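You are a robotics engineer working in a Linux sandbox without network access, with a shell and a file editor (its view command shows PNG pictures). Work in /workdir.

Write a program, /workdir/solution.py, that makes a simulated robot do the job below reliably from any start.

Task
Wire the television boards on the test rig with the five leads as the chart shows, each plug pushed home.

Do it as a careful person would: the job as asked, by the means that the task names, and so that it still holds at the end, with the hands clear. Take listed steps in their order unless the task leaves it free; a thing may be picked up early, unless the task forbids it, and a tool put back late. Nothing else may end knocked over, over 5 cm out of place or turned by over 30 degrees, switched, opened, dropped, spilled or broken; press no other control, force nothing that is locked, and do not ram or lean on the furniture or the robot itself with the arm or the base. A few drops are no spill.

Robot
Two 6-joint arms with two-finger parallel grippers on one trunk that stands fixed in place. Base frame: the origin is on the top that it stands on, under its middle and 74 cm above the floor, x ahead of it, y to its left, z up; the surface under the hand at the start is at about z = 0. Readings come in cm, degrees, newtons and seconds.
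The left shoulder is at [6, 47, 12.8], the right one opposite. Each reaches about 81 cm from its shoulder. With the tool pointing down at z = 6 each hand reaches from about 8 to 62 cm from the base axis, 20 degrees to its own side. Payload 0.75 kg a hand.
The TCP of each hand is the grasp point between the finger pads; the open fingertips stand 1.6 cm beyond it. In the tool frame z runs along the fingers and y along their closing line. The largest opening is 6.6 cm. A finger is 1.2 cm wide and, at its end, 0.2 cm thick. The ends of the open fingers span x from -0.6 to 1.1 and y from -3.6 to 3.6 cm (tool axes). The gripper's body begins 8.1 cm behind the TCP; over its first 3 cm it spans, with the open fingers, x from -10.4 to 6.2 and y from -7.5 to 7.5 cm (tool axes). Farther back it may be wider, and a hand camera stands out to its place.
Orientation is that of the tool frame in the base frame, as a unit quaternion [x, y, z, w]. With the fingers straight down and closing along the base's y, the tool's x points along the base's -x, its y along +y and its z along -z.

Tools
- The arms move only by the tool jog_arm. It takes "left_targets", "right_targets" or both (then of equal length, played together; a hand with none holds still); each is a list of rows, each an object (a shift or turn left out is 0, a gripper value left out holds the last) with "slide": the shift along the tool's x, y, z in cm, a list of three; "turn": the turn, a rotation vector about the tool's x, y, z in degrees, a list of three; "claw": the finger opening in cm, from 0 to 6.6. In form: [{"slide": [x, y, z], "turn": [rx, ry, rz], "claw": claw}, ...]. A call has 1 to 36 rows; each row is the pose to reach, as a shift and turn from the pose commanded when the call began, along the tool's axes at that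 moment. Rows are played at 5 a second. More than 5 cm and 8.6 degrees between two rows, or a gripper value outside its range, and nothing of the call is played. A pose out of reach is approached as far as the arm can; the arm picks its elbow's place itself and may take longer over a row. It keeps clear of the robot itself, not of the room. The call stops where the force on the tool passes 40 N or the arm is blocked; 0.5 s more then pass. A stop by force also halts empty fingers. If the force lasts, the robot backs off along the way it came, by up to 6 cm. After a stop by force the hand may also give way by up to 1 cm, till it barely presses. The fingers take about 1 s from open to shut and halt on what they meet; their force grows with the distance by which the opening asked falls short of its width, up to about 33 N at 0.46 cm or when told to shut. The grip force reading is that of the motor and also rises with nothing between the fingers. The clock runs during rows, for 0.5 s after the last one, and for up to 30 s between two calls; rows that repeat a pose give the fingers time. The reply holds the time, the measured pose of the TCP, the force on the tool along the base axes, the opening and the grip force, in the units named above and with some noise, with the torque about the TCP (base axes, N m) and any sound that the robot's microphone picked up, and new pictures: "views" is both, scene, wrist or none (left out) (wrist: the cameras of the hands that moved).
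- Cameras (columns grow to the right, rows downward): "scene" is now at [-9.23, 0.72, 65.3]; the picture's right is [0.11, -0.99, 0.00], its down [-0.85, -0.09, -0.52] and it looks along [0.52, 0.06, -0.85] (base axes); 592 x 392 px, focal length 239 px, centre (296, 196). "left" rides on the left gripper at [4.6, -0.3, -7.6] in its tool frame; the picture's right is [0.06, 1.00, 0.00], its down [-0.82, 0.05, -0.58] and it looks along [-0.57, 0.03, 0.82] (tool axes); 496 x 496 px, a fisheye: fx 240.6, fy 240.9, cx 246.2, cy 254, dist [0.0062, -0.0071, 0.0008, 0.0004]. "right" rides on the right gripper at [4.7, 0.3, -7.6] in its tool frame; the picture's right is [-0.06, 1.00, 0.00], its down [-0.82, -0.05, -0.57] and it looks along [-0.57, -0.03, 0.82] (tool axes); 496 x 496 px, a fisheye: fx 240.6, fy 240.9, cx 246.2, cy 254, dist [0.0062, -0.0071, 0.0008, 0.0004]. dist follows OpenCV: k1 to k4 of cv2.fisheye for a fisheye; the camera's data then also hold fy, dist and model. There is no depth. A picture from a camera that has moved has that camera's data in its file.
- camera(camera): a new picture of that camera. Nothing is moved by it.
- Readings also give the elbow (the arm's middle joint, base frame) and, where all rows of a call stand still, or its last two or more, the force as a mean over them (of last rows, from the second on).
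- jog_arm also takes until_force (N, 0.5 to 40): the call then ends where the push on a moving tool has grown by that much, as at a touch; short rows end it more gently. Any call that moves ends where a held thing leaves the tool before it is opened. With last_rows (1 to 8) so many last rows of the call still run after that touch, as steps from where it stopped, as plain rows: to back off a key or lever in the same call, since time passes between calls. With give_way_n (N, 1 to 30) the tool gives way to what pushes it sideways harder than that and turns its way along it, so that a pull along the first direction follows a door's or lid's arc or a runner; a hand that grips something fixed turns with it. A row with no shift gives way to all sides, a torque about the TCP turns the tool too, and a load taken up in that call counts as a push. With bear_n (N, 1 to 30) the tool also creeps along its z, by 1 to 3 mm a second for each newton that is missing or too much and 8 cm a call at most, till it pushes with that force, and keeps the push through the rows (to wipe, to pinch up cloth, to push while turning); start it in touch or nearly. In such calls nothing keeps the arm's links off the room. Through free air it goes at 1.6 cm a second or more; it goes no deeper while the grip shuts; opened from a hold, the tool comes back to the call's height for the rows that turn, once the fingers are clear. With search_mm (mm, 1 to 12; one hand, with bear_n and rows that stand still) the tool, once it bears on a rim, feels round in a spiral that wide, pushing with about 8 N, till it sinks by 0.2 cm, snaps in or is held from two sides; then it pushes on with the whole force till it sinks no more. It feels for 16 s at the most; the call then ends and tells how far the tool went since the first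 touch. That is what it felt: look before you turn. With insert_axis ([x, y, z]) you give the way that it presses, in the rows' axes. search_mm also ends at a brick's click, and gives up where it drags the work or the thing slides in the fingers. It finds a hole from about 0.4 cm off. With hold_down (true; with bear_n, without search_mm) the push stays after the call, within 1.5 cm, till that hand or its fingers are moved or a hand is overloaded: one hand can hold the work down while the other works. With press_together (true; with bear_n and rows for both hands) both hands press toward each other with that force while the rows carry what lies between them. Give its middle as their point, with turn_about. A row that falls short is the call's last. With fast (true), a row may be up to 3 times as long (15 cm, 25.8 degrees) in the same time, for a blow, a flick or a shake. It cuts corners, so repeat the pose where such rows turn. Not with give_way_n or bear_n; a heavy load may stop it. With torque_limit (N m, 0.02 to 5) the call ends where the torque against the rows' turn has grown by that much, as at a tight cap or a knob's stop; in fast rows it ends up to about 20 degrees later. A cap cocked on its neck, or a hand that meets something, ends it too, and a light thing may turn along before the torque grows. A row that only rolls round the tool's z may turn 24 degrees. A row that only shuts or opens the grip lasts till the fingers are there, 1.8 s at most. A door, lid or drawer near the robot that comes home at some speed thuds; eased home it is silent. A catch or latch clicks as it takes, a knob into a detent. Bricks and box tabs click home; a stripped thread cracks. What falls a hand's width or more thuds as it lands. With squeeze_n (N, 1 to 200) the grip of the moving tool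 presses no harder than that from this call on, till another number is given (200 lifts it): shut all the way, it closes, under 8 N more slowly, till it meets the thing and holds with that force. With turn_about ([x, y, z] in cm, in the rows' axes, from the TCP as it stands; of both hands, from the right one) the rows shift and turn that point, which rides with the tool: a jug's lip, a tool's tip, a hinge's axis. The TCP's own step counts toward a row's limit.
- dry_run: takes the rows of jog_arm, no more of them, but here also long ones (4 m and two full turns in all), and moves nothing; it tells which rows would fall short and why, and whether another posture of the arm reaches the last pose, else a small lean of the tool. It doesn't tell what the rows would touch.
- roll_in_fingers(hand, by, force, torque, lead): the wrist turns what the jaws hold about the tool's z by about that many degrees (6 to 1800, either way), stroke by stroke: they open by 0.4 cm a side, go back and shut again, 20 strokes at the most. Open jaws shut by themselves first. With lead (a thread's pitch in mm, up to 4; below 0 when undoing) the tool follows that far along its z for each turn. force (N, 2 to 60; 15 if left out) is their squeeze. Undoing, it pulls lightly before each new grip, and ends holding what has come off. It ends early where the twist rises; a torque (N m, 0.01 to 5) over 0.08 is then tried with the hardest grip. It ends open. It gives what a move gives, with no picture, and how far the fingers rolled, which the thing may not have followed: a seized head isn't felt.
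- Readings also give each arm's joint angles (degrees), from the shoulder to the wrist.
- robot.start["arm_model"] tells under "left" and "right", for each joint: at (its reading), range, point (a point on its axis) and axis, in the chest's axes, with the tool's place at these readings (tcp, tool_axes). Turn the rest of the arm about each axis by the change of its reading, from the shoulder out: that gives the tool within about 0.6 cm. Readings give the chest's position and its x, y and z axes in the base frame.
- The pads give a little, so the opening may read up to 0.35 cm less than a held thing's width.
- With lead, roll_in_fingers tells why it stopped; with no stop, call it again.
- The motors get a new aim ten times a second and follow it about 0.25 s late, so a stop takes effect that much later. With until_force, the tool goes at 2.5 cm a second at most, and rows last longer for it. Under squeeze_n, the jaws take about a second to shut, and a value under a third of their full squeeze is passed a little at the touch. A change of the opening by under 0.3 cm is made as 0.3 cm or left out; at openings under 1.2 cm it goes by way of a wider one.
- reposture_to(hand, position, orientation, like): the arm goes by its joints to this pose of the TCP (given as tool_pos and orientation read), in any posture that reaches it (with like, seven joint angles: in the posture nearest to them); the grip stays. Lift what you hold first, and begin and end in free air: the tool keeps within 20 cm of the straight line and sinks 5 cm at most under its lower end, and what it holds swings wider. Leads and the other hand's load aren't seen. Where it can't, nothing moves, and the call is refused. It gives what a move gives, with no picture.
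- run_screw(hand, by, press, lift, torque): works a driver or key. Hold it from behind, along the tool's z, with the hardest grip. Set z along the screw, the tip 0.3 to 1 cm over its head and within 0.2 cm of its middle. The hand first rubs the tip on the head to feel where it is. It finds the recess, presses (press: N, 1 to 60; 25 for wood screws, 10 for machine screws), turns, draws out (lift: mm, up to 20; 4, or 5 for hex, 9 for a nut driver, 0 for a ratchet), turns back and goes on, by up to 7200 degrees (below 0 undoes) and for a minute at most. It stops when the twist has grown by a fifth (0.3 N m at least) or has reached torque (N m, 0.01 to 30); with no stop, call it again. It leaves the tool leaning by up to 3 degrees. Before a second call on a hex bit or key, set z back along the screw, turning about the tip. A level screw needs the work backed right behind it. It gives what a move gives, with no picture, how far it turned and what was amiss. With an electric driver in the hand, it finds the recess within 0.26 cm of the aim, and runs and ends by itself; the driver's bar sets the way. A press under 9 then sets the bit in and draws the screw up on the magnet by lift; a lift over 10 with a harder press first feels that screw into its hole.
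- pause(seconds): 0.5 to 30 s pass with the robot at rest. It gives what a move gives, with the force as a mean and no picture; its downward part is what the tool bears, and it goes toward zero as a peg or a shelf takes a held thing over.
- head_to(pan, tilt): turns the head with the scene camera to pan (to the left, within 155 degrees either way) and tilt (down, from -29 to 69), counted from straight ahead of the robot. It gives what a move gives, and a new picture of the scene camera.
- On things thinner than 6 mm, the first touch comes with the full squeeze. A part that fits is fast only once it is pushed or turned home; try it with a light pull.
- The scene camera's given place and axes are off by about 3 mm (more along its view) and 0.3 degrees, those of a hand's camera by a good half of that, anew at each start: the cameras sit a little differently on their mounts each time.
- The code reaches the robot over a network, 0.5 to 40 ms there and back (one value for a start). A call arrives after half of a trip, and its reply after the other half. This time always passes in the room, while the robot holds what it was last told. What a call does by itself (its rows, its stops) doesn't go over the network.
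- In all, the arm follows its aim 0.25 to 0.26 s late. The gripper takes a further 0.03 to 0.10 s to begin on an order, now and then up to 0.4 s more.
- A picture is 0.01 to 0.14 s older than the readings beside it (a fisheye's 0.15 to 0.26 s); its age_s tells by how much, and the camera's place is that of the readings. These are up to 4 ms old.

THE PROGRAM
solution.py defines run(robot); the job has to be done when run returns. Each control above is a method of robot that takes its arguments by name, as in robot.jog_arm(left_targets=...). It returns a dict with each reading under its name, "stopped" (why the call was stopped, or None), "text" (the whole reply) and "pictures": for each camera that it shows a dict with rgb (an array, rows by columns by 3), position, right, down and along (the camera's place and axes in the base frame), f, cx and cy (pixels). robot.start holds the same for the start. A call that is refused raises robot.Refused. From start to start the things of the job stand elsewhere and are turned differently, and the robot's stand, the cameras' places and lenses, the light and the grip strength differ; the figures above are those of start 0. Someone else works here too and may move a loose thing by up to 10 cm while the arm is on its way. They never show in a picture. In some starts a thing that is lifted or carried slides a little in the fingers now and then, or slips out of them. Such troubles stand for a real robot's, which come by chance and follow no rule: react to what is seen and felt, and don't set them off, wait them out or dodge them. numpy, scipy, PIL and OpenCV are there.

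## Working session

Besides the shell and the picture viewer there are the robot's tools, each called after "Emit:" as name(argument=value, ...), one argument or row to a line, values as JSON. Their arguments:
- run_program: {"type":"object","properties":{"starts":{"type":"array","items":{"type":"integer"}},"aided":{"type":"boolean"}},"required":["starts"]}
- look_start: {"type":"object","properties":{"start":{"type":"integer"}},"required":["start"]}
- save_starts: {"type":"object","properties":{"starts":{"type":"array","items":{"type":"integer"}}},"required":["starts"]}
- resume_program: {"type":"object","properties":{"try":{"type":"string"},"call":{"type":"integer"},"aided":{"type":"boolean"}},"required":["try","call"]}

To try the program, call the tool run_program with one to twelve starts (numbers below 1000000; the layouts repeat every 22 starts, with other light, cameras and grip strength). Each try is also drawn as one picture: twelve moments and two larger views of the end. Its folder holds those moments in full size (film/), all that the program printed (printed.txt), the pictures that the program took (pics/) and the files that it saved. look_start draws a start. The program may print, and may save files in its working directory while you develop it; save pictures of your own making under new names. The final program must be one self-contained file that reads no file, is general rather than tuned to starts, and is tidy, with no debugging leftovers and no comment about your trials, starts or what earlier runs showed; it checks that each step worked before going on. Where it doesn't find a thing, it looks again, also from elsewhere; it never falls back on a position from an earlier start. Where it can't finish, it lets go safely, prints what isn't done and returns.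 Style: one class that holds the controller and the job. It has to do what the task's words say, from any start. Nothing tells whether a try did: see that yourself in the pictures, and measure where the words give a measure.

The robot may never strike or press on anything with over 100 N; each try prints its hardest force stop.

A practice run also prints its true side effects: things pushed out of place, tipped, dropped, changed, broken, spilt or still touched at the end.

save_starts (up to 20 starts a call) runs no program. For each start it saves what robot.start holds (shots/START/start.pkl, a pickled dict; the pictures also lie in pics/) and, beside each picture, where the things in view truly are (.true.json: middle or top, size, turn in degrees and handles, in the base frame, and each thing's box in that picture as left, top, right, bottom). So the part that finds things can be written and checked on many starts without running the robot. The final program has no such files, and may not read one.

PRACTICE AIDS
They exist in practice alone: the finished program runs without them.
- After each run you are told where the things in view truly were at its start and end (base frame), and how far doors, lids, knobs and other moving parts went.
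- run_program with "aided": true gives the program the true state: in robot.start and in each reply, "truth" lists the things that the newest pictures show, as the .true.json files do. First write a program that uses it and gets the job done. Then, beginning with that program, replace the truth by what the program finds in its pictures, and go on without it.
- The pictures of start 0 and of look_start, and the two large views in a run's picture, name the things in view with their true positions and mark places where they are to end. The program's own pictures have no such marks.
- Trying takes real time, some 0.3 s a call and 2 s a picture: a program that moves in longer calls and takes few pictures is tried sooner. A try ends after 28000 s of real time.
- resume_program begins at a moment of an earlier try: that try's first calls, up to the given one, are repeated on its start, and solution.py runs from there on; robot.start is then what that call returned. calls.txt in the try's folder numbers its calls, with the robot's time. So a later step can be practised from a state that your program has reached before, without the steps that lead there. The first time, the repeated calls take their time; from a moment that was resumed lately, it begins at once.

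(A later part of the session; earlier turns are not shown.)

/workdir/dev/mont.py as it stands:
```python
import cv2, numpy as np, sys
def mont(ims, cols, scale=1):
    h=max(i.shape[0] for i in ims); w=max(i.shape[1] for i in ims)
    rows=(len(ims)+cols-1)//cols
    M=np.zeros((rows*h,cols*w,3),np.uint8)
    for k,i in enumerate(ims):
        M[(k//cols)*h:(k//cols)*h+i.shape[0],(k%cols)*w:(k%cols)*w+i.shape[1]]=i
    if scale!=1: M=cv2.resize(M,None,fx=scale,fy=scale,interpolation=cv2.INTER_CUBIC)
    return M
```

Emit:
run_program(
  starts=[70014,72215,74416,76617,78818,81019,83220,85421,87622,89823,92024,94225],
  aided=false,
)

```text
start 70014: the program ran to its end; ended at 617 s after 467 calls; force stops 0; side effects: none; picture: runs/036_start70014/film.png
truly, at the start (base frame, cm): red lead middle [7.6, 31.3, 0.3]; red plug middle [15.1, 36.1, 0.5], turned -79.0 degrees; red plug middle [16.3, 29.7, 0.5], turned -79.0 degrees; black lead middle [18.4, 28.5, 0.3]; black plug middle [27.1, 30.4, 0.5], turned -99.0 degrees; black plug middle [26.0, 24.0, 0.5], turned -99.0 degrees; blue lead middle [14.2, -14.1, 0.4]; blue plug middle [22.3, -9.7, 0.5], turned -80.0 degrees; blue plug middle [22.2, -15.8, 0.6], turned -76.0 degrees; yellow lead middle [11.8, -23.6, 0.4]; yellow plug middle [21.6, -21.7, 0.5], turned -114.0 degrees; yellow plug middle [18.7, -32.1, 0.5], turned -110.0 degrees; green lead middle [15.3, 4.4, 0.2]; green plug middle [25.5, 13.0, 0.5], turned -93.0 degrees; green plug middle [24.7, -5.0, 0.5], turned -93.0 degrees; wiring chart middle [54.4, 1.7, 11.5], turned -90.0 degrees
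truly, at the end (base frame, cm): red lead middle [22.8, 24.8, 2.8]; red plug middle [30.9, 29.0, 3.9], turned -89.0 degrees; red plug middle [31.0, 20.7, 4.0], turned -90.0 degrees; black lead middle [22.8, 11.2, 2.9]; black plug middle [31.0, 14.8, 4.0], turned -90.0 degrees; black plug middle [31.0, 7.5, 4.0], turned -90.0 degrees; blue lead middle [24.7, -8.3, 2.6]; blue plug middle [30.9, -8.1, 4.0], turned -91.0 degrees; blue plug middle [30.9, -14.4, 4.0], turned -91.0 degrees; yellow lead middle [23.0, -12.3, 3.1]; yellow plug middle [30.9, -3.0, 4.0], turned -87.0 degrees; yellow plug middle [30.9, -20.6, 4.0], turned -90.0 degrees; green lead middle [22.8, -11.9, 2.5]; green plug middle [31.0, 2.3, 4.0], turned -90.0 degrees; green plug middle [30.9, -26.3, 4.0], turned -96.0 degrees
All five leads are plugged home.

start 72215: the program ran to its end; ended at 649 s after 492 calls; force stops 0; side effects: none; picture: runs/036_start72215/film.png
truly, at the start (base frame, cm): red lead middle [11.3, 23.6, 0.3]; red plug middle [19.2, 27.8, 0.5], turned -82.0 degrees; red plug middle [19.7, 21.7, 0.5], turned -80.0 degrees; black lead middle [16.5, 16.0, 0.3]; black plug middle [24.7, 17.4, 0.5], turned -108.0 degrees; black plug middle [24.1, 10.4, 0.5], turned -108.0 degrees; blue lead middle [18.2, -13.2, 0.3]; blue plug middle [26.5, -10.0, 0.5], turned -90.0 degrees; blue plug middle [26.4, -16.5, 0.5], turned -90.0 degrees; yellow lead middle [14.9, -26.5, 0.3]; yellow plug middle [24.8, -22.5, 0.5], turned -100.0 degrees; yellow plug middle [22.8, -33.8, 0.5], turned -100.0 degrees; green lead middle [15.8, -3.3, 0.3]; green plug middle [26.5, 4.7, 0.5], turned -95.0 degrees; green plug middle [24.8, -13.2, 0.5], turned -95.0 degrees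; wiring chart middle [54.9, 10.7, 11.5], turned -92.0 degrees
truly, at the end (base frame, cm): red lead middle [22.9, 24.9, 2.7]; red plug middle [30.9, 29.0, 3.9], turned -90.0 degrees; red plug middle [30.9, 20.7, 3.9], turned -90.0 degrees; black lead middle [22.8, 11.2, 2.9]; black plug middle [30.9, 14.8, 3.9], turned -90.0 degrees; black plug middle [31.0, 7.5, 4.0], turned -90.0 degrees; blue lead middle [22.9, -11.3, 2.6]; blue plug middle [30.9, -8.1, 4.0], turned -90.0 degrees; blue plug middle [30.9, -14.4, 4.0], turned -90.0 degrees; yellow lead middle [22.6, -11.8, 2.6]; yellow plug middle [30.9, -2.9, 4.0], turned -89.0 degrees; yellow plug middle [30.9, -20.6, 3.9], turned -90.0 degrees; green lead middle [23.1, -12.1, 3.1]; green plug middle [30.9, 2.3, 4.0], turned -90.0 degrees; green plug middle [30.9, -26.4, 4.0], turned -90.0 degrees; wiring chart middle [54.9, 10.7, 11.5], turned -92.0 degrees
The green plug did not snap into socket 5.
The black plug does not sit well in the fingers.
All five leads are plugged home.

start 74416: the program ran to its end; ended at 702 s after 535 calls; force stops 0; side effects: none; picture: runs/036_start74416/film.png
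truly, at the start (base frame, cm): red lead middle [10.7, 23.6, 0.3]; red plug middle [17.6, 29.1, 0.5], turned -73.0 degrees; red plug middle [19.5, 22.9, 0.5], turned -73.0 degrees; black lead middle [17.2, 24.3, 0.4]; black plug middle [25.6, 27.6, 0.5], turned -95.0 degrees; black plug middle [25.0, 21.1, 0.5], turned -95.0 degrees; blue lead middle [19.2, -15.1, 0.3]; blue plug middle [27.2, -12.2, 0.5], turned -92.0 degrees; blue plug middle [27.7, -18.2, 0.5], turned -92.0 degrees; yellow lead middle [14.5, -26.0, 0.3]; yellow plug middle [24.7, -22.9, 0.5], turned -106.0 degrees; yellow plug middle [21.7, -34.0, 0.5], turned -106.0 degrees; green lead middle [13.8, -1.5, 0.2]; green plug middle [18.5, 10.8, 0.5], turned -63.0 degrees; green plug middle [26.5, -4.7, 0.5], turned -62.0 degrees; wiring chart middle [55.3, 5.3, 11.5], turned -92.0 degrees
truly, at the end (base frame, cm): red lead middle [22.9, 24.9, 2.9]; red plug middle [31.0, 29.0, 4.0], turned -90.0 degrees; red plug middle [31.0, 20.7, 4.0], turned -90.0 degrees; black lead middle [22.9, 10.7, 3.1]; black plug middle [31.0, 14.8, 4.0], turned -90.0 degrees; black plug middle [31.0, 7.5, 4.0], turned -90.0 degrees; blue lead middle [22.9, -11.2, 2.6]; blue plug middle [30.9, -8.1, 4.0], turned -90.0 degrees; blue plug middle [30.9, -14.5, 4.0], turned -90.0 degrees; yellow lead middle [22.5, -11.7, 2.7]; yellow plug middle [30.9, -2.9, 4.0], turned -90.0 degrees; yellow plug middle [30.9, -20.6, 3.9], turned -92.0 degrees; green lead middle [23.1, -12.1, 3.1]; green plug middle [31.0, 2.3, 4.0], turned -90.0 degrees; green plug middle [30.9, -26.4, 3.9], turned -91.0 degrees
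All five leads are plugged home.

start 76617: the program ran to its end; ended at 568 s after 416 calls; force stops 0; side effects: none; picture: runs/036_start76617/film.png
truly, at the start (base frame, cm): red lead middle [23.7, 46.4, 0.3]; red plug middle [32.4, 44.9, 0.5], turned -121.0 degrees; red plug middle [29.0, 39.4, 0.5], turned -121.0 degrees; black lead middle [11.0, 24.8, 0.3]; black plug middle [18.8, 29.0, 0.5], turned -83.0 degrees; black plug middle [19.6, 22.6, 0.5], turned -83.0 degrees; blue lead middle [16.3, -7.4, 0.3]; blue plug middle [25.2, -7.8, 0.5], turned -114.0 degrees; blue plug middle [22.5, -13.7, 0.5], turned -114.0 degrees; yellow lead middle [13.1, -27.2, 0.3]; yellow plug middle [19.4, -18.5, 0.5], turned -69.0 degrees; yellow plug middle [23.6, -29.2, 0.5], turned -69.0 degrees; green lead middle [13.6, 8.7, 0.2]; green plug middle [24.0, 17.1, 0.5], turned -93.0 degrees; green plug middle [22.9, -0.9, 0.5], turned -93.0 degrees; wiring chart middle [55.0, 5.0, 11.5], turned -87.0 degrees
truly, at the end (base frame, cm): red lead middle [22.8, 29.9, 3.1]; red plug middle [31.0, 34.0, 4.0], turned -90.0 degrees; red plug middle [30.9, 25.7, 4.0], turned -90.0 degrees; black lead middle [22.8, 16.2, 3.1]; black plug middle [30.9, 19.8, 4.0], turned -90.0 degrees; black plug middle [31.0, 12.5, 4.0], turned -90.0 degrees; blue lead middle [22.8, -6.3, 2.7]; blue plug middle [30.9, -3.1, 4.0], turned -90.0 degrees; blue plug middle [30.9, -9.4, 4.0], turned -90.0 degrees; yellow lead middle [22.5, -6.7, 2.9]; yellow plug middle [30.9, 2.1, 4.0], turned -90.0 degrees; yellow plug middle [30.9, -15.6, 4.0], turned -90.0 degrees; green lead middle [23.1, -7.1, 3.2]; green plug middle [30.9, 7.3, 4.0], turned -90.0 degrees; green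 plug middle [30.9, -21.4, 4.0], turned -90.0 degrees
All five leads are plugged home.

start 78818: the program ran to its end; ended at 617 s after 461 calls; force stops 0; side effects: none; picture: runs/036_start78818/film.png
truly, at the start (base frame, cm): red lead middle [17.9, 22.5, 0.3]; red plug middle [26.4, 24.9, 0.5], turned -96.0 degrees; red plug middle [25.7, 18.4, 0.5], turned -96.0 degrees; black lead middle [27.5, 12.9, 0.3]; black plug middle [34.3, 18.5, 0.5], turned -72.0 degrees; black plug middle [36.3, 12.3, 0.5], turned -72.0 degrees; blue lead middle [28.5, -23.1, 0.4]; blue plug middle [35.3, -17.3, 0.5], turned -70.0 degrees; blue plug middle [37.4, -23.4, 0.5], turned -70.0 degrees; yellow lead middle [22.9, -28.5, 0.3]; yellow plug middle [31.9, -22.6, 0.5], turned -89.0 degrees; yellow plug middle [32.1, -34.1, 0.5], turned -89.0 degrees; green lead middle [26.0, -3.3, 0.2]; green plug middle [36.8, 4.6, 0.5], turned -96.0 degrees; green plug middle [34.8, -13.3, 0.5], turned -96.0 degrees; wiring chart middle [66.5, -9.2, 11.5], turned -90.0 degrees
truly, at the end (base frame, cm): red lead middle [32.9, 14.9, 2.7]; red plug middle [40.9, 19.0, 3.9], turned -90.0 degrees; red plug middle [41.0, 10.7, 4.0], turned -90.0 degrees; black lead middle [32.8, 1.2, 3.0]; black plug middle [41.0, 4.8, 4.0], turned -90.0 degrees; black plug middle [41.0, -2.5, 4.0], turned -90.0 degrees; blue lead middle [33.0, -20.6, 2.3]; blue plug middle [40.9, -18.1, 4.0], turned -90.0 degrees; blue plug middle [40.9, -24.4, 4.0], turned -90.0 degrees; yellow lead middle [32.8, -22.6, 2.3]; yellow plug middle [40.9, -12.9, 4.0], turned -90.0 degrees; yellow plug middle [40.9, -30.6, 4.0], turned -90.0 degrees; green lead middle [33.1, -22.1, 2.9]; green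 plug middle [40.9, -7.8, 4.0], turned -90.0 degrees; green plug middle [40.9, -36.4, 4.0], turned -91.0 degrees
The yellow plug does not sit well in the fingers.
All five leads are plugged home.

start 81019: the program ran to its end; ended at 554 s after 424 calls; force stops 0; side effects: none; picture: runs/036_start81019/film.png
truly, at the start (base frame, cm): red lead middle [20.4, 31.1, 0.3]; red plug middle [29.0, 29.3, 0.5], turned -123.0 degrees; red plug middle [25.4, 23.9, 0.5], turned -123.0 degrees; black lead middle [25.2, 18.3, 0.3]; black plug middle [33.5, 21.4, 0.5], turned -91.0 degrees; black plug middle [33.5, 14.9, 0.5], turned -91.0 degrees; blue lead middle [20.7, -16.9, 0.3]; blue plug middle [28.9, -13.5, 0.5], turned -89.0 degrees; blue plug middle [29.0, -20.0, 0.5], turned -89.0 degrees; yellow lead middle [17.7, -28.1, 0.3]; yellow plug middle [28.3, -26.5, 0.5], turned -114.0 degrees; yellow plug middle [23.7, -37.0, 0.5], turned -114.0 degrees; green lead middle [20.0, 0.2, 0.2]; green plug middle [29.1, 10.0, 0.5], turned -86.0 degrees; green plug middle [30.5, -8.0, 0.5], turned -86.0 degrees; wiring chart middle [59.4, -1.8, 11.5], turned -91.0 degrees
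truly, at the end (base frame, cm): red lead middle [27.9, 19.9, 2.9]; red plug middle [35.9, 24.0, 4.0], turned -90.0 degrees; red plug middle [35.9, 15.7, 3.9], turned -90.0 degrees; black lead middle [27.8, 6.2, 3.0]; black plug middle [35.9, 9.8, 4.0], turned -90.0 degrees; black plug middle [35.9, 2.5, 4.0], turned -90.0 degrees; blue lead middle [27.8, -16.3, 2.7]; blue plug middle [35.9, -13.1, 4.0], turned -90.0 degrees; blue plug middle [35.9, -19.4, 4.0], turned -90.0 degrees; yellow lead middle [27.5, -16.8, 2.8]; yellow plug middle [35.9, -7.9, 4.0], turned -90.0 degrees; yellow plug middle [35.9, -25.6, 4.0], turned -90.0 degrees; green lead middle [28.1, -17.1, 3.2]; green plug middle [35.9, -2.7, 4.0], turned -90.0 degrees; green plug middle [35.9, -31.4, 4.0], turned -90.0 degrees
All five leads are plugged home.

start 83220: the program ran to its end; ended at 632 s after 472 calls; force stops 0; side effects: none; picture: runs/036_start83220/film.png
truly, at the start (base frame, cm): red lead middle [22.8, 33.4, 0.3]; red plug middle [31.4, 31.5, 0.5], turned -124.0 degrees; red plug middle [27.8, 26.1, 0.5], turned -124.0 degrees; black lead middle [19.1, 13.8, 0.3]; black plug middle [25.9, 19.4, 0.5], turned -72.0 degrees; black plug middle [28.0, 13.3, 0.5], turned -72.0 degrees; blue lead middle [24.6, -17.9, 0.3]; blue plug middle [32.8, -14.7, 0.5], turned -90.0 degrees; blue plug middle [32.8, -21.2, 0.5], turned -90.0 degrees; yellow lead middle [20.1, -27.9, 0.3]; yellow plug middle [25.1, -18.2, 0.5], turned -59.0 degrees; yellow plug middle [30.6, -28.5, 0.5], turned -59.0 degrees; green lead middle [20.2, 0.5, 0.2]; green plug middle [32.3, 6.3, 0.5], turned -107.0 degrees; green plug middle [27.1, -11.0, 0.5], turned -107.0 degrees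; wiring chart middle [60.7, -2.0, 11.5], turned -89.0 degrees
truly, at the end (base frame, cm): red lead middle [27.9, 19.9, 2.7]; red plug middle [35.9, 24.0, 3.9], turned -90.0 degrees; red plug middle [35.9, 15.7, 3.9], turned -90.0 degrees; black lead middle [27.8, 6.2, 2.9]; black plug middle [36.0, 9.8, 4.0], turned -90.0 degrees; black plug middle [36.0, 2.5, 4.0], turned -90.0 degrees; blue lead middle [27.8, -16.3, 2.6]; blue plug middle [35.9, -13.1, 4.0], turned -90.0 degrees; blue plug middle [35.9, -19.4, 3.9], turned -90.0 degrees; yellow lead middle [27.6, -16.8, 2.7]; yellow plug middle [35.9, -7.9, 4.0], turned -90.0 degrees; yellow plug middle [35.9, -25.6, 3.9], turned -90.0 degrees; green lead middle [28.1, -17.1, 3.1]; green plug middle [36.0, -2.7, 4.0], turned -90.0 degrees; green plug middle [35.9, -31.4, 4.0], turned -90.0 degrees
All five leads are plugged home.

start 85421: the program ran to its end; ended at 633 s after 481 calls; force stops 0; side effects: none; picture: runs/036_start85421/film.png
truly, at the start (base frame, cm): red lead middle [12.3, 14.6, 0.4]; red plug middle [20.6, 19.2, 0.5], turned -80.0 degrees; red plug middle [20.3, 10.5, 0.5], turned -94.0 degrees; black lead middle [20.1, 11.9, 0.3]; black plug middle [28.7, 13.9, 0.5], turned -98.0 degrees; black plug middle [27.8, 7.5, 0.5], turned -98.0 degrees; blue lead middle [21.8, -21.2, 0.3]; blue plug middle [30.4, -19.0, 0.5], turned -96.0 degrees; blue plug middle [29.6, -25.4, 0.5], turned -97.0 degrees; yellow lead middle [12.0, -25.0, 0.3]; yellow plug middle [22.1, -21.8, 0.5], turned -106.0 degrees; yellow plug middle [19.3, -33.1, 0.5], turned -106.0 degrees; green lead middle [19.2, -8.2, 0.2]; green plug middle [24.9, 2.8, 0.5], turned -72.0 degrees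; green plug middle [32.4, -13.3, 0.5], turned -76.0 degrees; wiring chart middle [60.4, -6.6, 11.5], turned -93.0 degrees
truly, at the end (base frame, cm): red lead middle [27.9, 14.9, 2.9]; red plug middle [35.9, 19.0, 4.0], turned -90.0 degrees; red plug middle [35.9, 10.7, 3.9], turned -90.0 degrees; black lead middle [27.8, 1.2, 3.0]; black plug middle [36.0, 4.8, 4.0], turned -90.0 degrees; black plug middle [35.9, -2.5, 4.0], turned -90.0 degrees; blue lead middle [27.9, -21.3, 2.7]; blue plug middle [35.9, -18.1, 4.0], turned -90.0 degrees; blue plug middle [35.9, -24.4, 4.0], turned -90.0 degrees; yellow lead middle [27.6, -21.8, 2.8]; yellow plug middle [35.9, -13.0, 4.0], turned -89.0 degrees; yellow plug middle [35.9, -30.6, 4.0], turned -90.0 degrees; green lead middle [28.1, -22.1, 3.2]; green plug middle [35.9, -7.7, 4.0], turned -90.0 degrees; green plug middle [35.9, -36.4, 4.0], turned -91.0 degrees
All five leads are plugged home.

start 87622: the program ran to its end; ended at 574 s after 428 calls; force stops 0; side effects: none; picture: runs/036_start87622/film.png
truly, at the start (base frame, cm): red lead middle [23.3, 34.9, 0.3]; red plug middle [32.1, 34.1, 0.5], turned -117.0 degrees; red plug middle [29.1, 28.3, 0.5], turned -117.0 degrees; black lead middle [18.4, 16.0, 0.3]; black plug middle [26.2, 20.2, 0.5], turned -83.0 degrees; black plug middle [27.0, 13.8, 0.5], turned -83.0 degrees; blue lead middle [17.4, -17.3, 0.3]; blue plug middle [24.6, -12.1, 0.5], turned -75.0 degrees; blue plug middle [26.2, -18.4, 0.5], turned -75.0 degrees; yellow lead middle [21.3, -33.3, 0.3]; yellow plug middle [31.6, -30.4, 0.5], turned -107.0 degrees; yellow plug middle [28.3, -41.4, 0.5], turned -107.0 degrees; green lead middle [19.5, 2.4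, 0.2]; green plug middle [30.2, 10.4, 0.5], turned -95.0 degrees; green plug middle [28.5, -7.5, 0.5], turned -95.0 degrees; wiring chart middle [59.6, 0.1, 11.5], turned -89.0 degrees
truly, at the end (base frame, cm): red lead middle [27.9, 19.9, 2.8]; red plug middle [35.9, 24.0, 3.9], turned -90.0 degrees; red plug middle [36.0, 15.7, 4.0], turned -90.0 degrees; black lead middle [27.8, 6.2, 3.1]; black plug middle [35.9, 9.8, 4.0], turned -90.0 degrees; black plug middle [35.9, 2.5, 4.0], turned -90.0 degrees; blue lead middle [27.9, -16.3, 2.5]; blue plug middle [35.9, -13.1, 4.0], turned -90.0 degrees; blue plug middle [35.9, -19.4, 4.0], turned -90.0 degrees; yellow lead middle [27.6, -16.7, 2.7]; yellow plug middle [35.9, -7.9, 4.0], turned -90.0 degrees; yellow plug middle [35.9, -25.6, 4.0], turned -91.0 degrees; green lead middle [27.9, -16.8, 3.0]; green plug middle [35.9, -2.7, 4.0], turned -90.0 degrees; green plug middle [35.9, -31.3, 4.0], turned -96.0 degrees
All five leads are plugged home.

start 89823: the program ran to its end; ended at 576 s after 435 calls; force stops 0; side effects: none; picture: runs/036_start89823/film.png
truly, at the start (base frame, cm): red lead middle [31.3, 38.5, 0.3]; red plug middle [39.9, 36.9, 0.5], turned -122.0 degrees; red plug middle [36.5, 31.4, 0.5], turned -122.0 degrees; black lead middle [21.8, 18.9, 0.3]; black plug middle [30.2, 21.9, 0.5], turned -92.0 degrees; black plug middle [30.0, 15.4, 0.5], turned -92.0 degrees; blue lead middle [19.7, -7.6, 0.3]; blue plug middle [26.2, -1.6, 0.5], turned -69.0 degrees; blue plug middle [28.6, -7.7, 0.5], turned -69.0 degrees; yellow lead middle [27.0, -29.4, 0.3]; yellow plug middle [32.9, -20.4, 0.5], turned -66.0 degrees; yellow plug middle [37.6, -30.9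, 0.5], turned -66.0 degrees; green lead middle [28.3, 3.8, 0.3]; green plug middle [38.4, 12.9, 0.5], turned -89.0 degrees; green plug middle [38.6, -5.1, 0.5], turned -89.0 degrees; wiring chart middle [64.2, 0.3, 11.5], turned -90.0 degrees
truly, at the end (base frame, cm): red lead middle [32.9, 24.9, 3.0]; red plug middle [41.0, 29.0, 4.0], turned -90.0 degrees; red plug middle [41.0, 20.7, 4.0], turned -90.0 degrees; black lead middle [32.8, 11.2, 2.9]; black plug middle [40.9, 14.8, 3.9], turned -90.0 degrees; black plug middle [40.9, 7.5, 4.0], turned -90.0 degrees; blue lead middle [32.9, -11.3, 2.3]; blue plug middle [40.9, -8.1, 3.9], turned -90.0 degrees; blue plug middle [40.9, -14.4, 4.0], turned -90.0 degrees; yellow lead middle [32.6, -11.8, 2.4]; yellow plug middle [40.9, -2.9, 4.0], turned -90.0 degrees; yellow plug middle [40.9, -20.6, 3.9], turned -90.0 degrees; green lead middle [32.8, -11.9, 2.8]; green plug middle [41.0, 2.3, 4.0], turned -90.0 degrees; green plug middle [40.9, -26.4, 3.9], turned -91.0 degrees
All five leads are plugged home.

start 92024: the program ran to its end; ended at 633 s after 481 calls; force stops 0; side effects: none; picture: runs/036_start92024/film.png
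truly, at the start (base frame, cm): red lead middle [7.4, 29.5, 0.3]; red plug middle [15.2, 33.8, 0.5], turned -83.0 degrees; red plug middle [15.9, 27.2, 0.5], turned -82.0 degrees; black lead middle [16.2, 28.7, 0.3]; black plug middle [23.7, 33.6, 0.5], turned -99.0 degrees; black plug middle [22.7, 27.2, 0.5], turned -99.0 degrees; blue lead middle [18.3, -5.8, 0.3]; blue plug middle [26.2, -1.8, 0.5], turned -85.0 degrees; blue plug middle [26.8, -8.3, 0.5], turned -85.0 degrees; yellow lead middle [16.0, -17.3, 0.3]; yellow plug middle [26.7, -16.7, 0.5], turned -119.0 degrees; yellow plug middle [21.1, -26.8, 0.5], turned -119.0 degrees; green lead middle [13.0, 11.3, 0.2]; green plug middle [24.9, 17.3, 0.5], turned -105.0 degrees; green plug middle [20.2, 0.0, 0.5], turned -105.0 degrees; wiring chart middle [54.4, 5.9, 11.5], turned -90.0 degrees
truly, at the end (base frame, cm): red lead middle [22.8, 29.9, 3.2]; red plug middle [30.9, 34.0, 4.0], turned -90.0 degrees; red plug middle [31.0, 25.7, 4.0], turned -90.0 degrees; black lead middle [24.0, 13.8, 3.1]; black plug middle [30.9, 19.8, 4.0], turned -90.0 degrees; black plug middle [30.9, 12.5, 4.0], turned -90.0 degrees; blue lead middle [22.8, -6.3, 2.7]; blue plug middle [30.9, -3.1, 4.0], turned -90.0 degrees; blue plug middle [30.9, -9.4, 4.0], turned -90.0 degrees; yellow lead middle [22.5, -6.8, 2.9]; yellow plug middle [30.9, 2.1, 4.0], turned -90.0 degrees; yellow plug middle [30.9, -15.6, 4.0], turned -90.0 degrees; green lead middle [23.1, -7.1, 3.2]; green plug middle [31.0, 7.3, 4.0], turned -90.0 degrees; green plug middle [30.9, -21.4, 4.0], turned -90.0 degrees
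All five leads are plugged home.

start 94225: the program ran to its end; ended at 757 s after 553 calls; force stops 0; side effects: none; picture: runs/036_start94225/film.png
truly, at the start (base frame, cm): red lead middle [16.4, 28.5, 0.4]; red plug middle [25.2, 29.5, 0.5], turned -105.0 degrees; red plug middle [23.5, 23.2, 0.5], turned -105.0 degrees; black lead middle [22.2, 22.1, 0.8]; black plug middle [28.3, 25.7, 0.5], turned -69.0 degrees; black plug middle [30.6, 19.6, 0.5], turned -69.0 degrees; blue lead middle [15.9, -2.3, 0.3]; blue plug middle [24.7, -1.3, 0.5], turned -105.0 degrees; blue plug middle [23.1, -7.6, 0.5], turned -105.0 degrees; yellow lead middle [12.4, -22.3, 0.3]; yellow plug middle [23.1, -21.4, 0.5], turned -118.0 degrees; yellow plug middle [17.7, -31.6, 0.5], turned -118.0 degrees; green lead middle [21.8, 8.2, 0.5]; green plug middle [33.6, 15.2, 0.5], turned -102.0 degrees; green plug middle [30.0, -2.4, 0.5], turned -102.0 degrees; wiring chart middle [60.7, 1.2, 11.5], turned -88.0 degrees
truly, at the end (base frame, cm): red lead middle [27.9, 24.9, 3.0]; red plug middle [36.0, 29.0, 4.0], turned -90.0 degrees; red plug middle [36.0, 20.7, 4.0], turned -90.0 degrees; black lead middle [29.0, 13.3, 3.9]; black plug middle [35.9, 14.8, 4.0], turned -90.0 degrees; black plug middle [35.9, 7.5, 4.0], turned -90.0 degrees; blue lead middle [27.9, -11.3, 2.5]; blue plug middle [35.9, -8.1, 4.0], turned -90.0 degrees; blue plug middle [35.9, -14.4, 4.0], turned -90.0 degrees; yellow lead middle [27.6, -11.8, 2.7]; yellow plug middle [35.9, -3.0, 4.0], turned -89.0 degrees; yellow plug middle [35.9, -20.6, 3.9], turned -90.0 degrees; green lead middle [27.9, -12.2, 3.3]; green plug middle [35.9, 2.3, 4.0], turned -90.0 degrees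; green plug middle [35.9, -26.4, 4.0], turned -91.0 degrees
The blue plug does not sit well in the fingers.
The green plug did not snap into socket 5.
All five leads are plugged home.
```

View /workdir/runs/036_start70014/film.png

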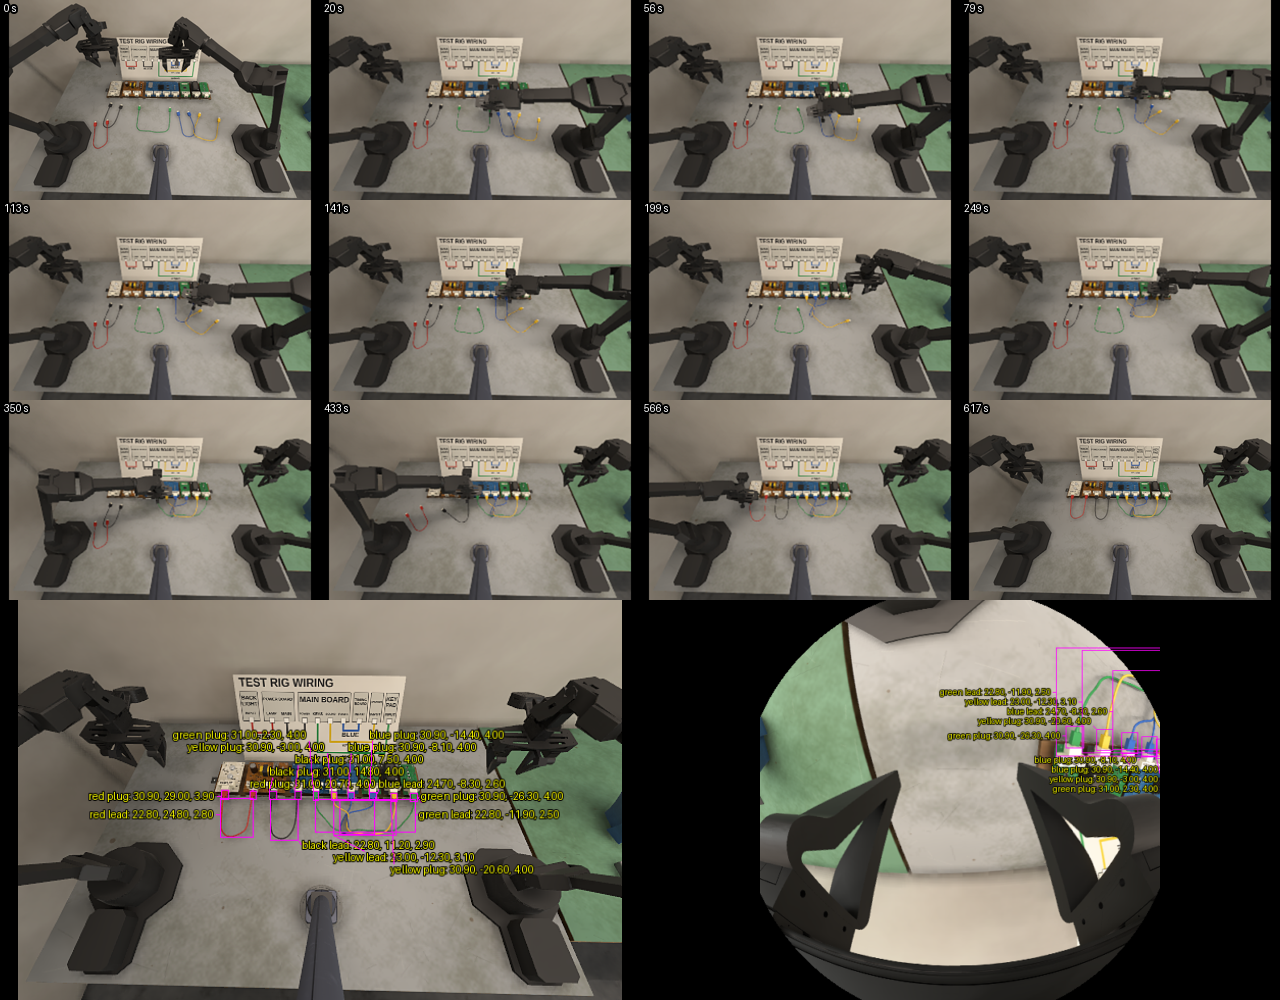

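```bash
cd /workdir && ls runs/036_start70014 && ls runs/036_start70014/pics | tail -20 && cat dev/pics.py && cat dev/ends.py && tail -30 runs/036_start70014/calls.txt | cut -c1-200
```

```text
calls.txt
film
film.png
pics
printed.txt
solution.py
456_left.json
456_left.png
460_left.json
460_left.png
472_left.json
472_left.png
475_left.json
475_left.png
486_left.json
486_left.png
491_left.json
491_left.png
496_left.json
496_left.png
503_right.json
503_right.png
508_right.json
508_right.png
513_right.json
513_right.png
import sys,glob,cv2,numpy as np
sys.path.insert(0,'dev')
from mont import mont
d=sys.argv[1]; cols=int(sys.argv[2]); c=[int(x) for x in sys.argv[3].split(',')]; sc=float(sys.argv[4]); ims=[]
for k in sys.argv[5:]:
    f=glob.glob(f'runs/{d}/pics/{k}_*.png')[0]
    im=cv2.imread(f)[::-1,::-1][c[1]:c[3],c[0]:c[2]].copy(); im=cv2.resize(im,None,fx=sc,fy=sc,interpolation=cv2.INTER_AREA if sc<1 else cv2.INTER_CUBIC)
    cv2.putText(im,f.split('/')[-1][:-4],(4,14),0,0.45,(0,255,255),1,cv2.LINE_AA); ims.append(im)
cv2.imwrite('dev/v/a.png',mont(ims,cols))
import sys,glob,cv2,numpy as np
rows=[]
for d in sys.argv[1:]:
    fs=sorted(glob.glob(f'runs/{d}/pics/*_left.png')+glob.glob(f'runs/{d}/pics/*_right.png'))[-5:]
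    ims=[]
    for f in fs:
        im=cv2.imread(f)[::-1,::-1][150:460,93:403].copy()
        cv2.putText(im,d[4:]+' '+f.split('/')[-1][:-4],(4,14),0,0.45,(0,255,255),1,cv2.LINE_AA); ims.append(im)
    rows.append(np.hstack(ims))
cv2.imwrite('dev/v/a.png',np.vstack(rows))
438 586.0 s camera
439 587.0 s jog_arm
440 588.3 s jog_arm
441 588.4 s dry_run
442 590.1 s jog_arm
443 590.1 s camera
444 591.0 s jog_arm
445 592.3 s jog_arm
446 592.3 s dry_run
447 594.7 s jog_arm
448 594.7 s camera
449 595.6 s jog_arm
450 596.9 s jog_arm
451 599.6 s jog_arm
452 599.7 s dry_run
453 603.4 s jog_arm
454 603.4 s camera
455 604.5 s jog_arm
456 605.9 s jog_arm
457 605.9 s dry_run
458 608.4 s jog_arm
459 608.5 s camera
460 609.3 s jog_arm
461 610.7 s jog_arm
462 610.7 s dry_run
463 613.0 s jog_arm
464 613.0 s camera
465 613.9 s jog_arm
466 615.2 s jog_arm
467 617.2 s jog_arm
```

```bash
cd /workdir && for d in 036_start70014 036_start87622 036_start76617; do ls runs/$d/pics/*_right.png | tail -1; done; python - <<'E'
import glob,cv2,numpy as np
ims=[]
for d in ['036_start70014','036_start87622','036_start76617']:
    f=sorted(glob.glob(f'runs/{d}/pics/*_right.png'))[-1]
    im=cv2.imread(f)[::-1,::-1][170:400,130:400].copy()
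    im=cv2.resize(im,None,fx=2.2,fy=2.2,interpolation=cv2.INTER_CUBIC)
    cv2.putText(im,d+' '+f.split('/')[-1],(4,14),0,0.5,(0,255,255),1,cv2.LINE_AA); ims.append(im)
cv2.imwrite('dev/v/a.png',np.hstack(ims))
E
```

```text
runs/036_start70014/pics/513_right.png
runs/036_start87622/pics/473_right.png
runs/036_start76617/pics/459_right.png
```

View /workdir/dev/v/a.png

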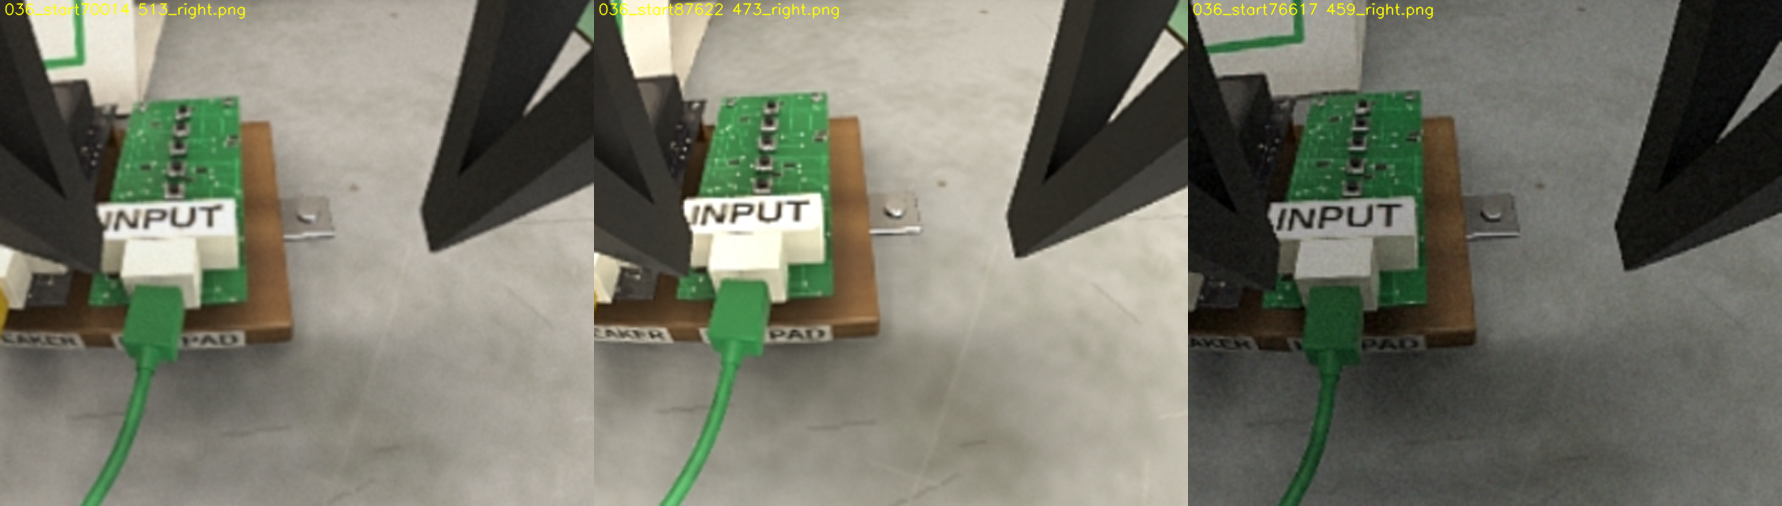

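```bash
cd /workdir && ls runs/035_start317 | head; cat dev/lg.sh; cat dev/dbg.py | head -150
```

```text
calls.txt
d010_survey.jpg
d013_survey.jpg
d016_pick.jpg
d019_pick.jpg
d036_survey.jpg
d039_pick.jpg
d042_pick.jpg
d053_insert.jpg
d057_insert.jpg
# compact log: dev/lg.sh DIR [from] [to]
grep -v '^$' runs/$1/printed.txt | awk -v a=${2:-0} -v b=${3:-99999} '{n=substr($0,2,4)+0; if(n>=a&&n<=b)print}' | grep -v '> set_down\|< set_down True\|rig .* ok\|< pick True\|< carry True\|< press True\|< insert True\|> survey\|> press\|held ok\|again ok\|\] *spot \|> carry\|> pick\|> insert\|> inspect\|\] *grip .*\]  *at' | grep -v 'move .*tip \[[^]]*\] *$' | sed 's/ roll -\?0.0 pitch -\?0.0//g; s/  */ /g' | cut -c1-190
def overlay(view, items, scale=2, crop=None):
    im=np.clip(view.rgb*1.15,0,255).astype(np.uint8)[...,::-1].copy()
    x0,y0,x1,y1=crop or (0,0,im.shape[1],im.shape[0])
    im=cv2.resize(im[y0:y1,x0:x1],None,fx=scale,fy=scale,interpolation=cv2.INTER_CUBIC)
    for model,to_cam,col,clear in items:
        idx,px,nr,sg=visible_edges(view,model,to_cam,view.clear if clear is None else clear)
        for p in px:
            q=((p-(x0,y0)+0.5)*scale-0.5)*16
            cv2.circle(im,(int(q[0]),int(q[1])),14,col,-1,cv2.LINE_AA,4)
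    return im[::-1,::-1] if view.picture.get('model')=='fisheye' else im
```

```bash
cd /workdir && grep -n -i "green" runs/035_start317/printed.txt | cut -c1-260 | head -60
```

```text
9:[ 10]   spot green 2.54 48 0.96 [-9.1  -5.9   0.48] yaw -2.0 roll 2.3 pitch -0.7
11:[ 10]  > lay_aside green [-7.8, -14.2, -2.6, -20.4]
12:[ 10]   > survey green
17:[ 13]    spot green 2.53 38 0.95 [-9.08 -5.99  0.54] yaw -1.0 roll -0.4 pitch 0.3
18:[ 13]    spot green 2.31 47 0.94 [-8.79 12.18  0.48] yaw -2.4 roll 4.0 pitch 0.4
20:[ 13]   > shift green [-9.08 -5.99  0.5 ] yaw -1.0 roll 0.0 pitch 0.0 [-9.    2.39  0.5 ] yaw 15.0 roll 0.0 pitch 0.0
22:[ 14]    > pick right green [-9.08 -5.99  0.5 ] yaw -1.0 roll 0.0 pitch 0.0
24:[ 16]     spot green 2.55 44 1.0 [-9.   -5.99  0.5 ] yaw -1.1 roll -0.7 pitch -0.0
28:[ 19]     spot green 2.55 41 0.98 [-9.1  -5.99  0.58] yaw -0.9 roll -0.7 pitch 0.3
34:[ 27]    > lay_down right green [-9.    2.39  0.5 ] yaw 15.0 roll 0.0 pitch 0.0
45:[ 36]   spot green 2.45 40 0.89 [-8.96  2.56  0.46] yaw 20.2 roll 7.1 pitch 0.7
95:[ 74]   spot green 2.28 42 0.93 [-8.96  2.6   0.4 ] yaw 19.9 roll 13.0 pitch 4.8
142:[109]   spot green 2.5 41 0.91 [-8.94  2.57  0.43] yaw 20.8 roll 9.2 pitch -0.5
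230:[176] > advance green
231:[176]  > survey green [2.6, -26.2]
234:[184]   spot green 2.48 47 0.94 [-8.86 12.13  0.47] yaw -13.4 roll 4.7 pitch 0.8
235:[184]   spot green 2.44 47 0.85 [-8.94  2.51  0.45] yaw 20.7 roll 3.6 pitch 0.8
237:[184]  > plug_in green [-8.95  2.5   0.5 ] yaw 20.7 roll 0.0 pitch 0.0 9
239:[185]   > pick right green [-8.95  2.5   0.5 ] yaw 20.7 roll 0.0 pitch 0.0
241:[188]    spot green 2.57 44 1.0 [-8.9   2.48  0.49] yaw 20.5 roll -0.9 pitch -0.7
245:[192]    spot green 2.57 42 1.0 [-8.93  2.47  0.54] yaw 20.7 roll 0.3 pitch 0.4
253:[199]   > insert right green 9
278:[217] > advance green
279:[217]  > survey green [2.6]
281:[223]   spot green 2.39 45 0.94 [-10.23   2.31   0.56] yaw 57.0 roll -0.9 pitch 1.1
284:[223]  > plug_in green [-10.23   2.3    0.5 ] yaw 57.0 roll 0.0 pitch 0.0 4
286:[224]   > pick left green [-10.23   2.3    0.5 ] yaw 57.0 roll 0.0 pitch 0.0
288:[226]    spot green 2.52 44 1.0 [-10.2    2.43   0.55] yaw 56.4 roll 0.6 pitch 0.4
292:[229]    spot green 2.52 42 1.0 [-10.18   2.41   0.6 ] yaw 56.3 roll 0.6 pitch 0.2
300:[241]   > insert left green 4
```

```bash
cd /workdir && sed -n 253,330p runs/035_start317/printed.txt | cut -c1-240; tail -40 runs/035_start317/printed.txt | cut -c1-200; cat dev/rec.py | head -120
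```

```text
[199]   > insert right green 9
[200]    move  F [-1.98, -1.16, 0.42] tip [-1.63  0.05 -0.  ]  
[201]    rig right ok 69 1.0 [-0.13 -0.06 -0.2 ] [-0.31  0.31  0.22] at [ -3.51 -26.17   5.1 ]
[201]    held ok 20 1.0 d [ 0.07 -0.   -0.02] [-0.03 -0.33  0.38] toe [ 0.35 -0.01 -0.06] tilt 14 w 1.3
[202]    move  F [-1.93, -1.35, -0.1] tip [-0.38  0.04  0.13]  
[203]    move  F [2.1, 2.24, -0.71] tip [-0.43 -0.    0.04]  
[204]    rig right ok 63 0.97 [-0.03 -0.02 -0.05] [-0.07 -0.03 -0.07] at [ -2.27 -26.18   5.31]
[205]    move  F [-2.51, -1.6, -0.17] tip [-0.01  0.22 -0.08]  
[206]    move [2. 0. 0.] F [0.39, 2.24, -0.26] tip [ 0.01  0.14 -0.02]  
[207]    move [ 2.   -0.54  0.18] F [-3.56, 0.18, -1.71] tip [ 0.04  0.12 -0.  ]  
[208]    move [ 2.   -1.04  0.22] F [-4.07, -0.5, -1.82] tip [0.04 0.09 0.  ]  
[209]    move [ 2.   -1.41  0.21] F [-4.02, 0.27, -0.64] tip [0.06 0.08 0.  ]  
[209]    > press right 9 [0, 0]
[210]     move [ 5.    0.   -0.38] F [-6.62, -1.99, -0.64] tip [0.06 0.07 0.02]  
[211]     move [ 9.    0.   -0.68] F [-9.98, -1.38, 0.24] tip [0.13 0.1  0.03]  
[212]     move [13.    0.   -0.98] F [-14.29, -3.73, 1.3] tip [0.21 0.08 0.02]  
[213]     move [17.    0.   -1.28] F [-17.11, -2.78, -0.1] tip [0.58 0.03 0.03]  snap
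[214]     move  F [1.55, 0.93, -4.12] tip [ 0.61 -0.01  0.03]  
[214]    < press True
[214]   < insert True
[215]   grip 2.5 2.48 0.1 F [0.1, -0.6, 1.0]   at [ -1.2  -26.18   5.34]
[217]   rig right ok 120 0.98 [ 0.03 -0.05 -0.03] [-0.11 -0.   -0.07] at [ -2.26 -26.2    9.16]
[217]   > inspect [9] right
[217]    seated 9 home 34 1.0 [-0.05 -0.03 -0.  ] yaw -0.3 roll 0.2 pitch -0.7
[217]  < plug_in True
[217] > advance green
[217]  > survey green [2.6]
[223]   rig left ok 265 0.94 [0.37 0.07 0.26] [-1.11  4.22  0.16] at [-5.57  7.74 18.54]
[223]   spot green 2.39 45 0.94 [-10.23   2.31   0.56] yaw 57.0 roll -0.9 pitch 1.1
[223]   spot black 2.57 55 1.0 [-5.77 23.21  0.49] yaw -23.6 roll 4.0 pitch -0.5
[223]  < survey ['[-10.23   2.3    0.5 ] yaw 57.0 roll 0.0 pitch 0.0']
[223]  > plug_in green [-10.23   2.3    0.5 ] yaw 57.0 roll 0.0 pitch 0.0 4
[224]   plan left tilt 15 slack 7.4 8.6 crowd 0.0
[224]   > pick left green [-10.23   2.3    0.5 ] yaw 57.0 roll 0.0 pitch 0.0
[226]    rig left ok 253 0.88 [-0.3  -0.25  0.22] [-0.21  0.44 -0.42] at [-11.4    0.65   7.61]
[226]    spot green 2.52 44 1.0 [-10.2    2.43   0.55] yaw 56.4 roll 0.6 pitch 0.4
[226]    again ok [-10.2    2.43   0.55] yaw 56.4 roll 0.6 pitch 0.4
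[227]    grip 2.5 2.46 0.0 F [-0.4, -0.3, 0.7]   at [-11.37   0.7    7.46]
[229]    rig left ok 167 0.85 [-0.11 -0.01 -0.03] [ 0.06  0.14 -0.04] at [-10.62   1.78   4.04]
[229]    spot green 2.52 42 1.0 [-10.18   2.41   0.6 ] yaw 56.3 roll 0.6 pitch 0.2
[229]    again ok [-10.18   2.41   0.6 ] yaw 56.3 roll 0.6 pitch 0.2
[232]    > set_down left [-10.28   2.26   1.95] yaw 56.3 roll 0.0 pitch -15.0
[238]    < set_down True
[239]    shut 0.0 1.3 30.3 F [0.1, 0.4, -0.1]   at [-10.22   2.19   2.19]
[239]   < pick True
[239]   > carry left [-4.4   2.61  4.43] yaw -0.0 roll 0.0 pitch 0.0 6.2
[241]   < carry True
[241]   > insert left green 4
[242]    move  F [-1.94, 3.69, 0.26] tip [-1.63 -0.07  0.22]  
[243]    move  F [2.23, -5.26, -0.65] tip [-1.72  0.05 -0.04]  
[244]    rig left ok 116 0.94 [-0.15 -0.02 -0.15] [-0.02  0.03 -0.28] at [-3.67  2.64  5.19]
[244]    held ok 20 1.0 d [0.07 0.01 0.02] [-0.03  0.06  0.37] toe [ 0.31 -0.02 -0.04] tilt 15 w 1.3
[245]    move  F [-2.03, 4.45, -0.33] tip [-0.5  -0.09  0.07]  
[246]    rig left ok 113 0.9 [ 0.    0.02 -0.03] [ 0.03 -0.06  0.04] at [-2.36  2.54  5.39]
[247]    move  F [-3.02, 4.92, -0.61] tip [-0.05 -0.09 -0.01]  
[248]    move [2. 0. 0.] F [-3.59, 2.29, -0.16] tip [ 0.01 -0.06 -0.02]  
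[248]    > press left 4 [0, 0]
[249]     move [ 5.    0.   -0.41] F [-6.55, 3.22, 0.37] tip [ 0.13  0.   -0.01]  
[250]     move [ 9.    0.   -0.74] F [-10.14, 4.02, 0.37] tip [ 0.17  0.04 -0.03]  
[251]     move [13.    0.   -1.07] F [-13.47, 2.8, -0.21] tip [ 0.27  0.03 -0.03]  
[252]     move [17.    0.   -1.39] F [-16.52, 2.87, -0.35] tip [0.38 0.03 0.01]  
[253]     move [21.    0.   -1.72] F [-21.22, 2.96, -0.83] tip [0.75 0.02 0.01]  snap
[254]     move  F [-0.93, 1.31, -4.36] tip [ 0.77 -0.01  0.  ]  
[254]    < press True
[254]   < insert True
[255]   grip 2.5 2.48 0.1 F [-1.9, 1.2, -1.8]   at [-1.04  2.56  5.51]
[257]   rig left ok 278 0.94 [ 0.06  0.04 -0.  ] [ 0.04  0.08 -0.02] at [-2.01  2.56  9.36]
[257]   > inspect [4] left
[257]    seated 4 home 34 1.0 [0.02 0.02 0.01] yaw 0.2 roll 0.0 pitch -0.3
[257]  < plug_in True
[257] > advance black
[257]  > survey black [15.1, 7.8]
[262]   rig left ok 238 0.97 [0.28 0.17 0.03] [0.21 0.48 0.19] at [-5.61 15.37 17.88]
[262]   spot black 2.57 55 1.0 [-5.82 23.17  0.52] yaw -24.4 roll 1.7 pitch 0.5
[262]   spot black 2.57 55 1.0 [-4.31 29.91  0.49] yaw -25.2 roll 3.8 pitch 0.9
[262]  < survey ['[-4.32 29.9   0.5 ] yaw -25.2 roll 0.0 pitch 0.0', '[-5.82 23.18  0.5 ] yaw -24.4 roll 0.0 pitch 0.0']
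[262]  > plug_in black [-5.82 23.18  0.5 ] yaw -24.4 roll 0.0 pitch 0.0 3
[263]   plan left tilt 15 slack 30.3 13.0 crowd 0.0










































import pickle, copy, time
np.set_printoptions(linewidth=220, suppress=True, precision=2)
class Rec:
    def __init__(s, robot):
        s.r = robot; s.start = robot.start; s.log = [('start', {}, robot.start)]; s.Refused = robot.Refused
    def __getattr__(s, n):
        f = getattr(s.r, n)
        def g(**kw):
            rep = f(**kw); s.log.append((n, kw, rep)); return rep
        return g
def fmt(T):
    z = T[:3, 2]
    return f"{T[:3,3]} yaw {heading(T)/DEG:.1f} roll {np.arcsin(T[2,1])/DEG:.1f} pitch {np.arcsin(T[2,0])/DEG:.1f}"
```

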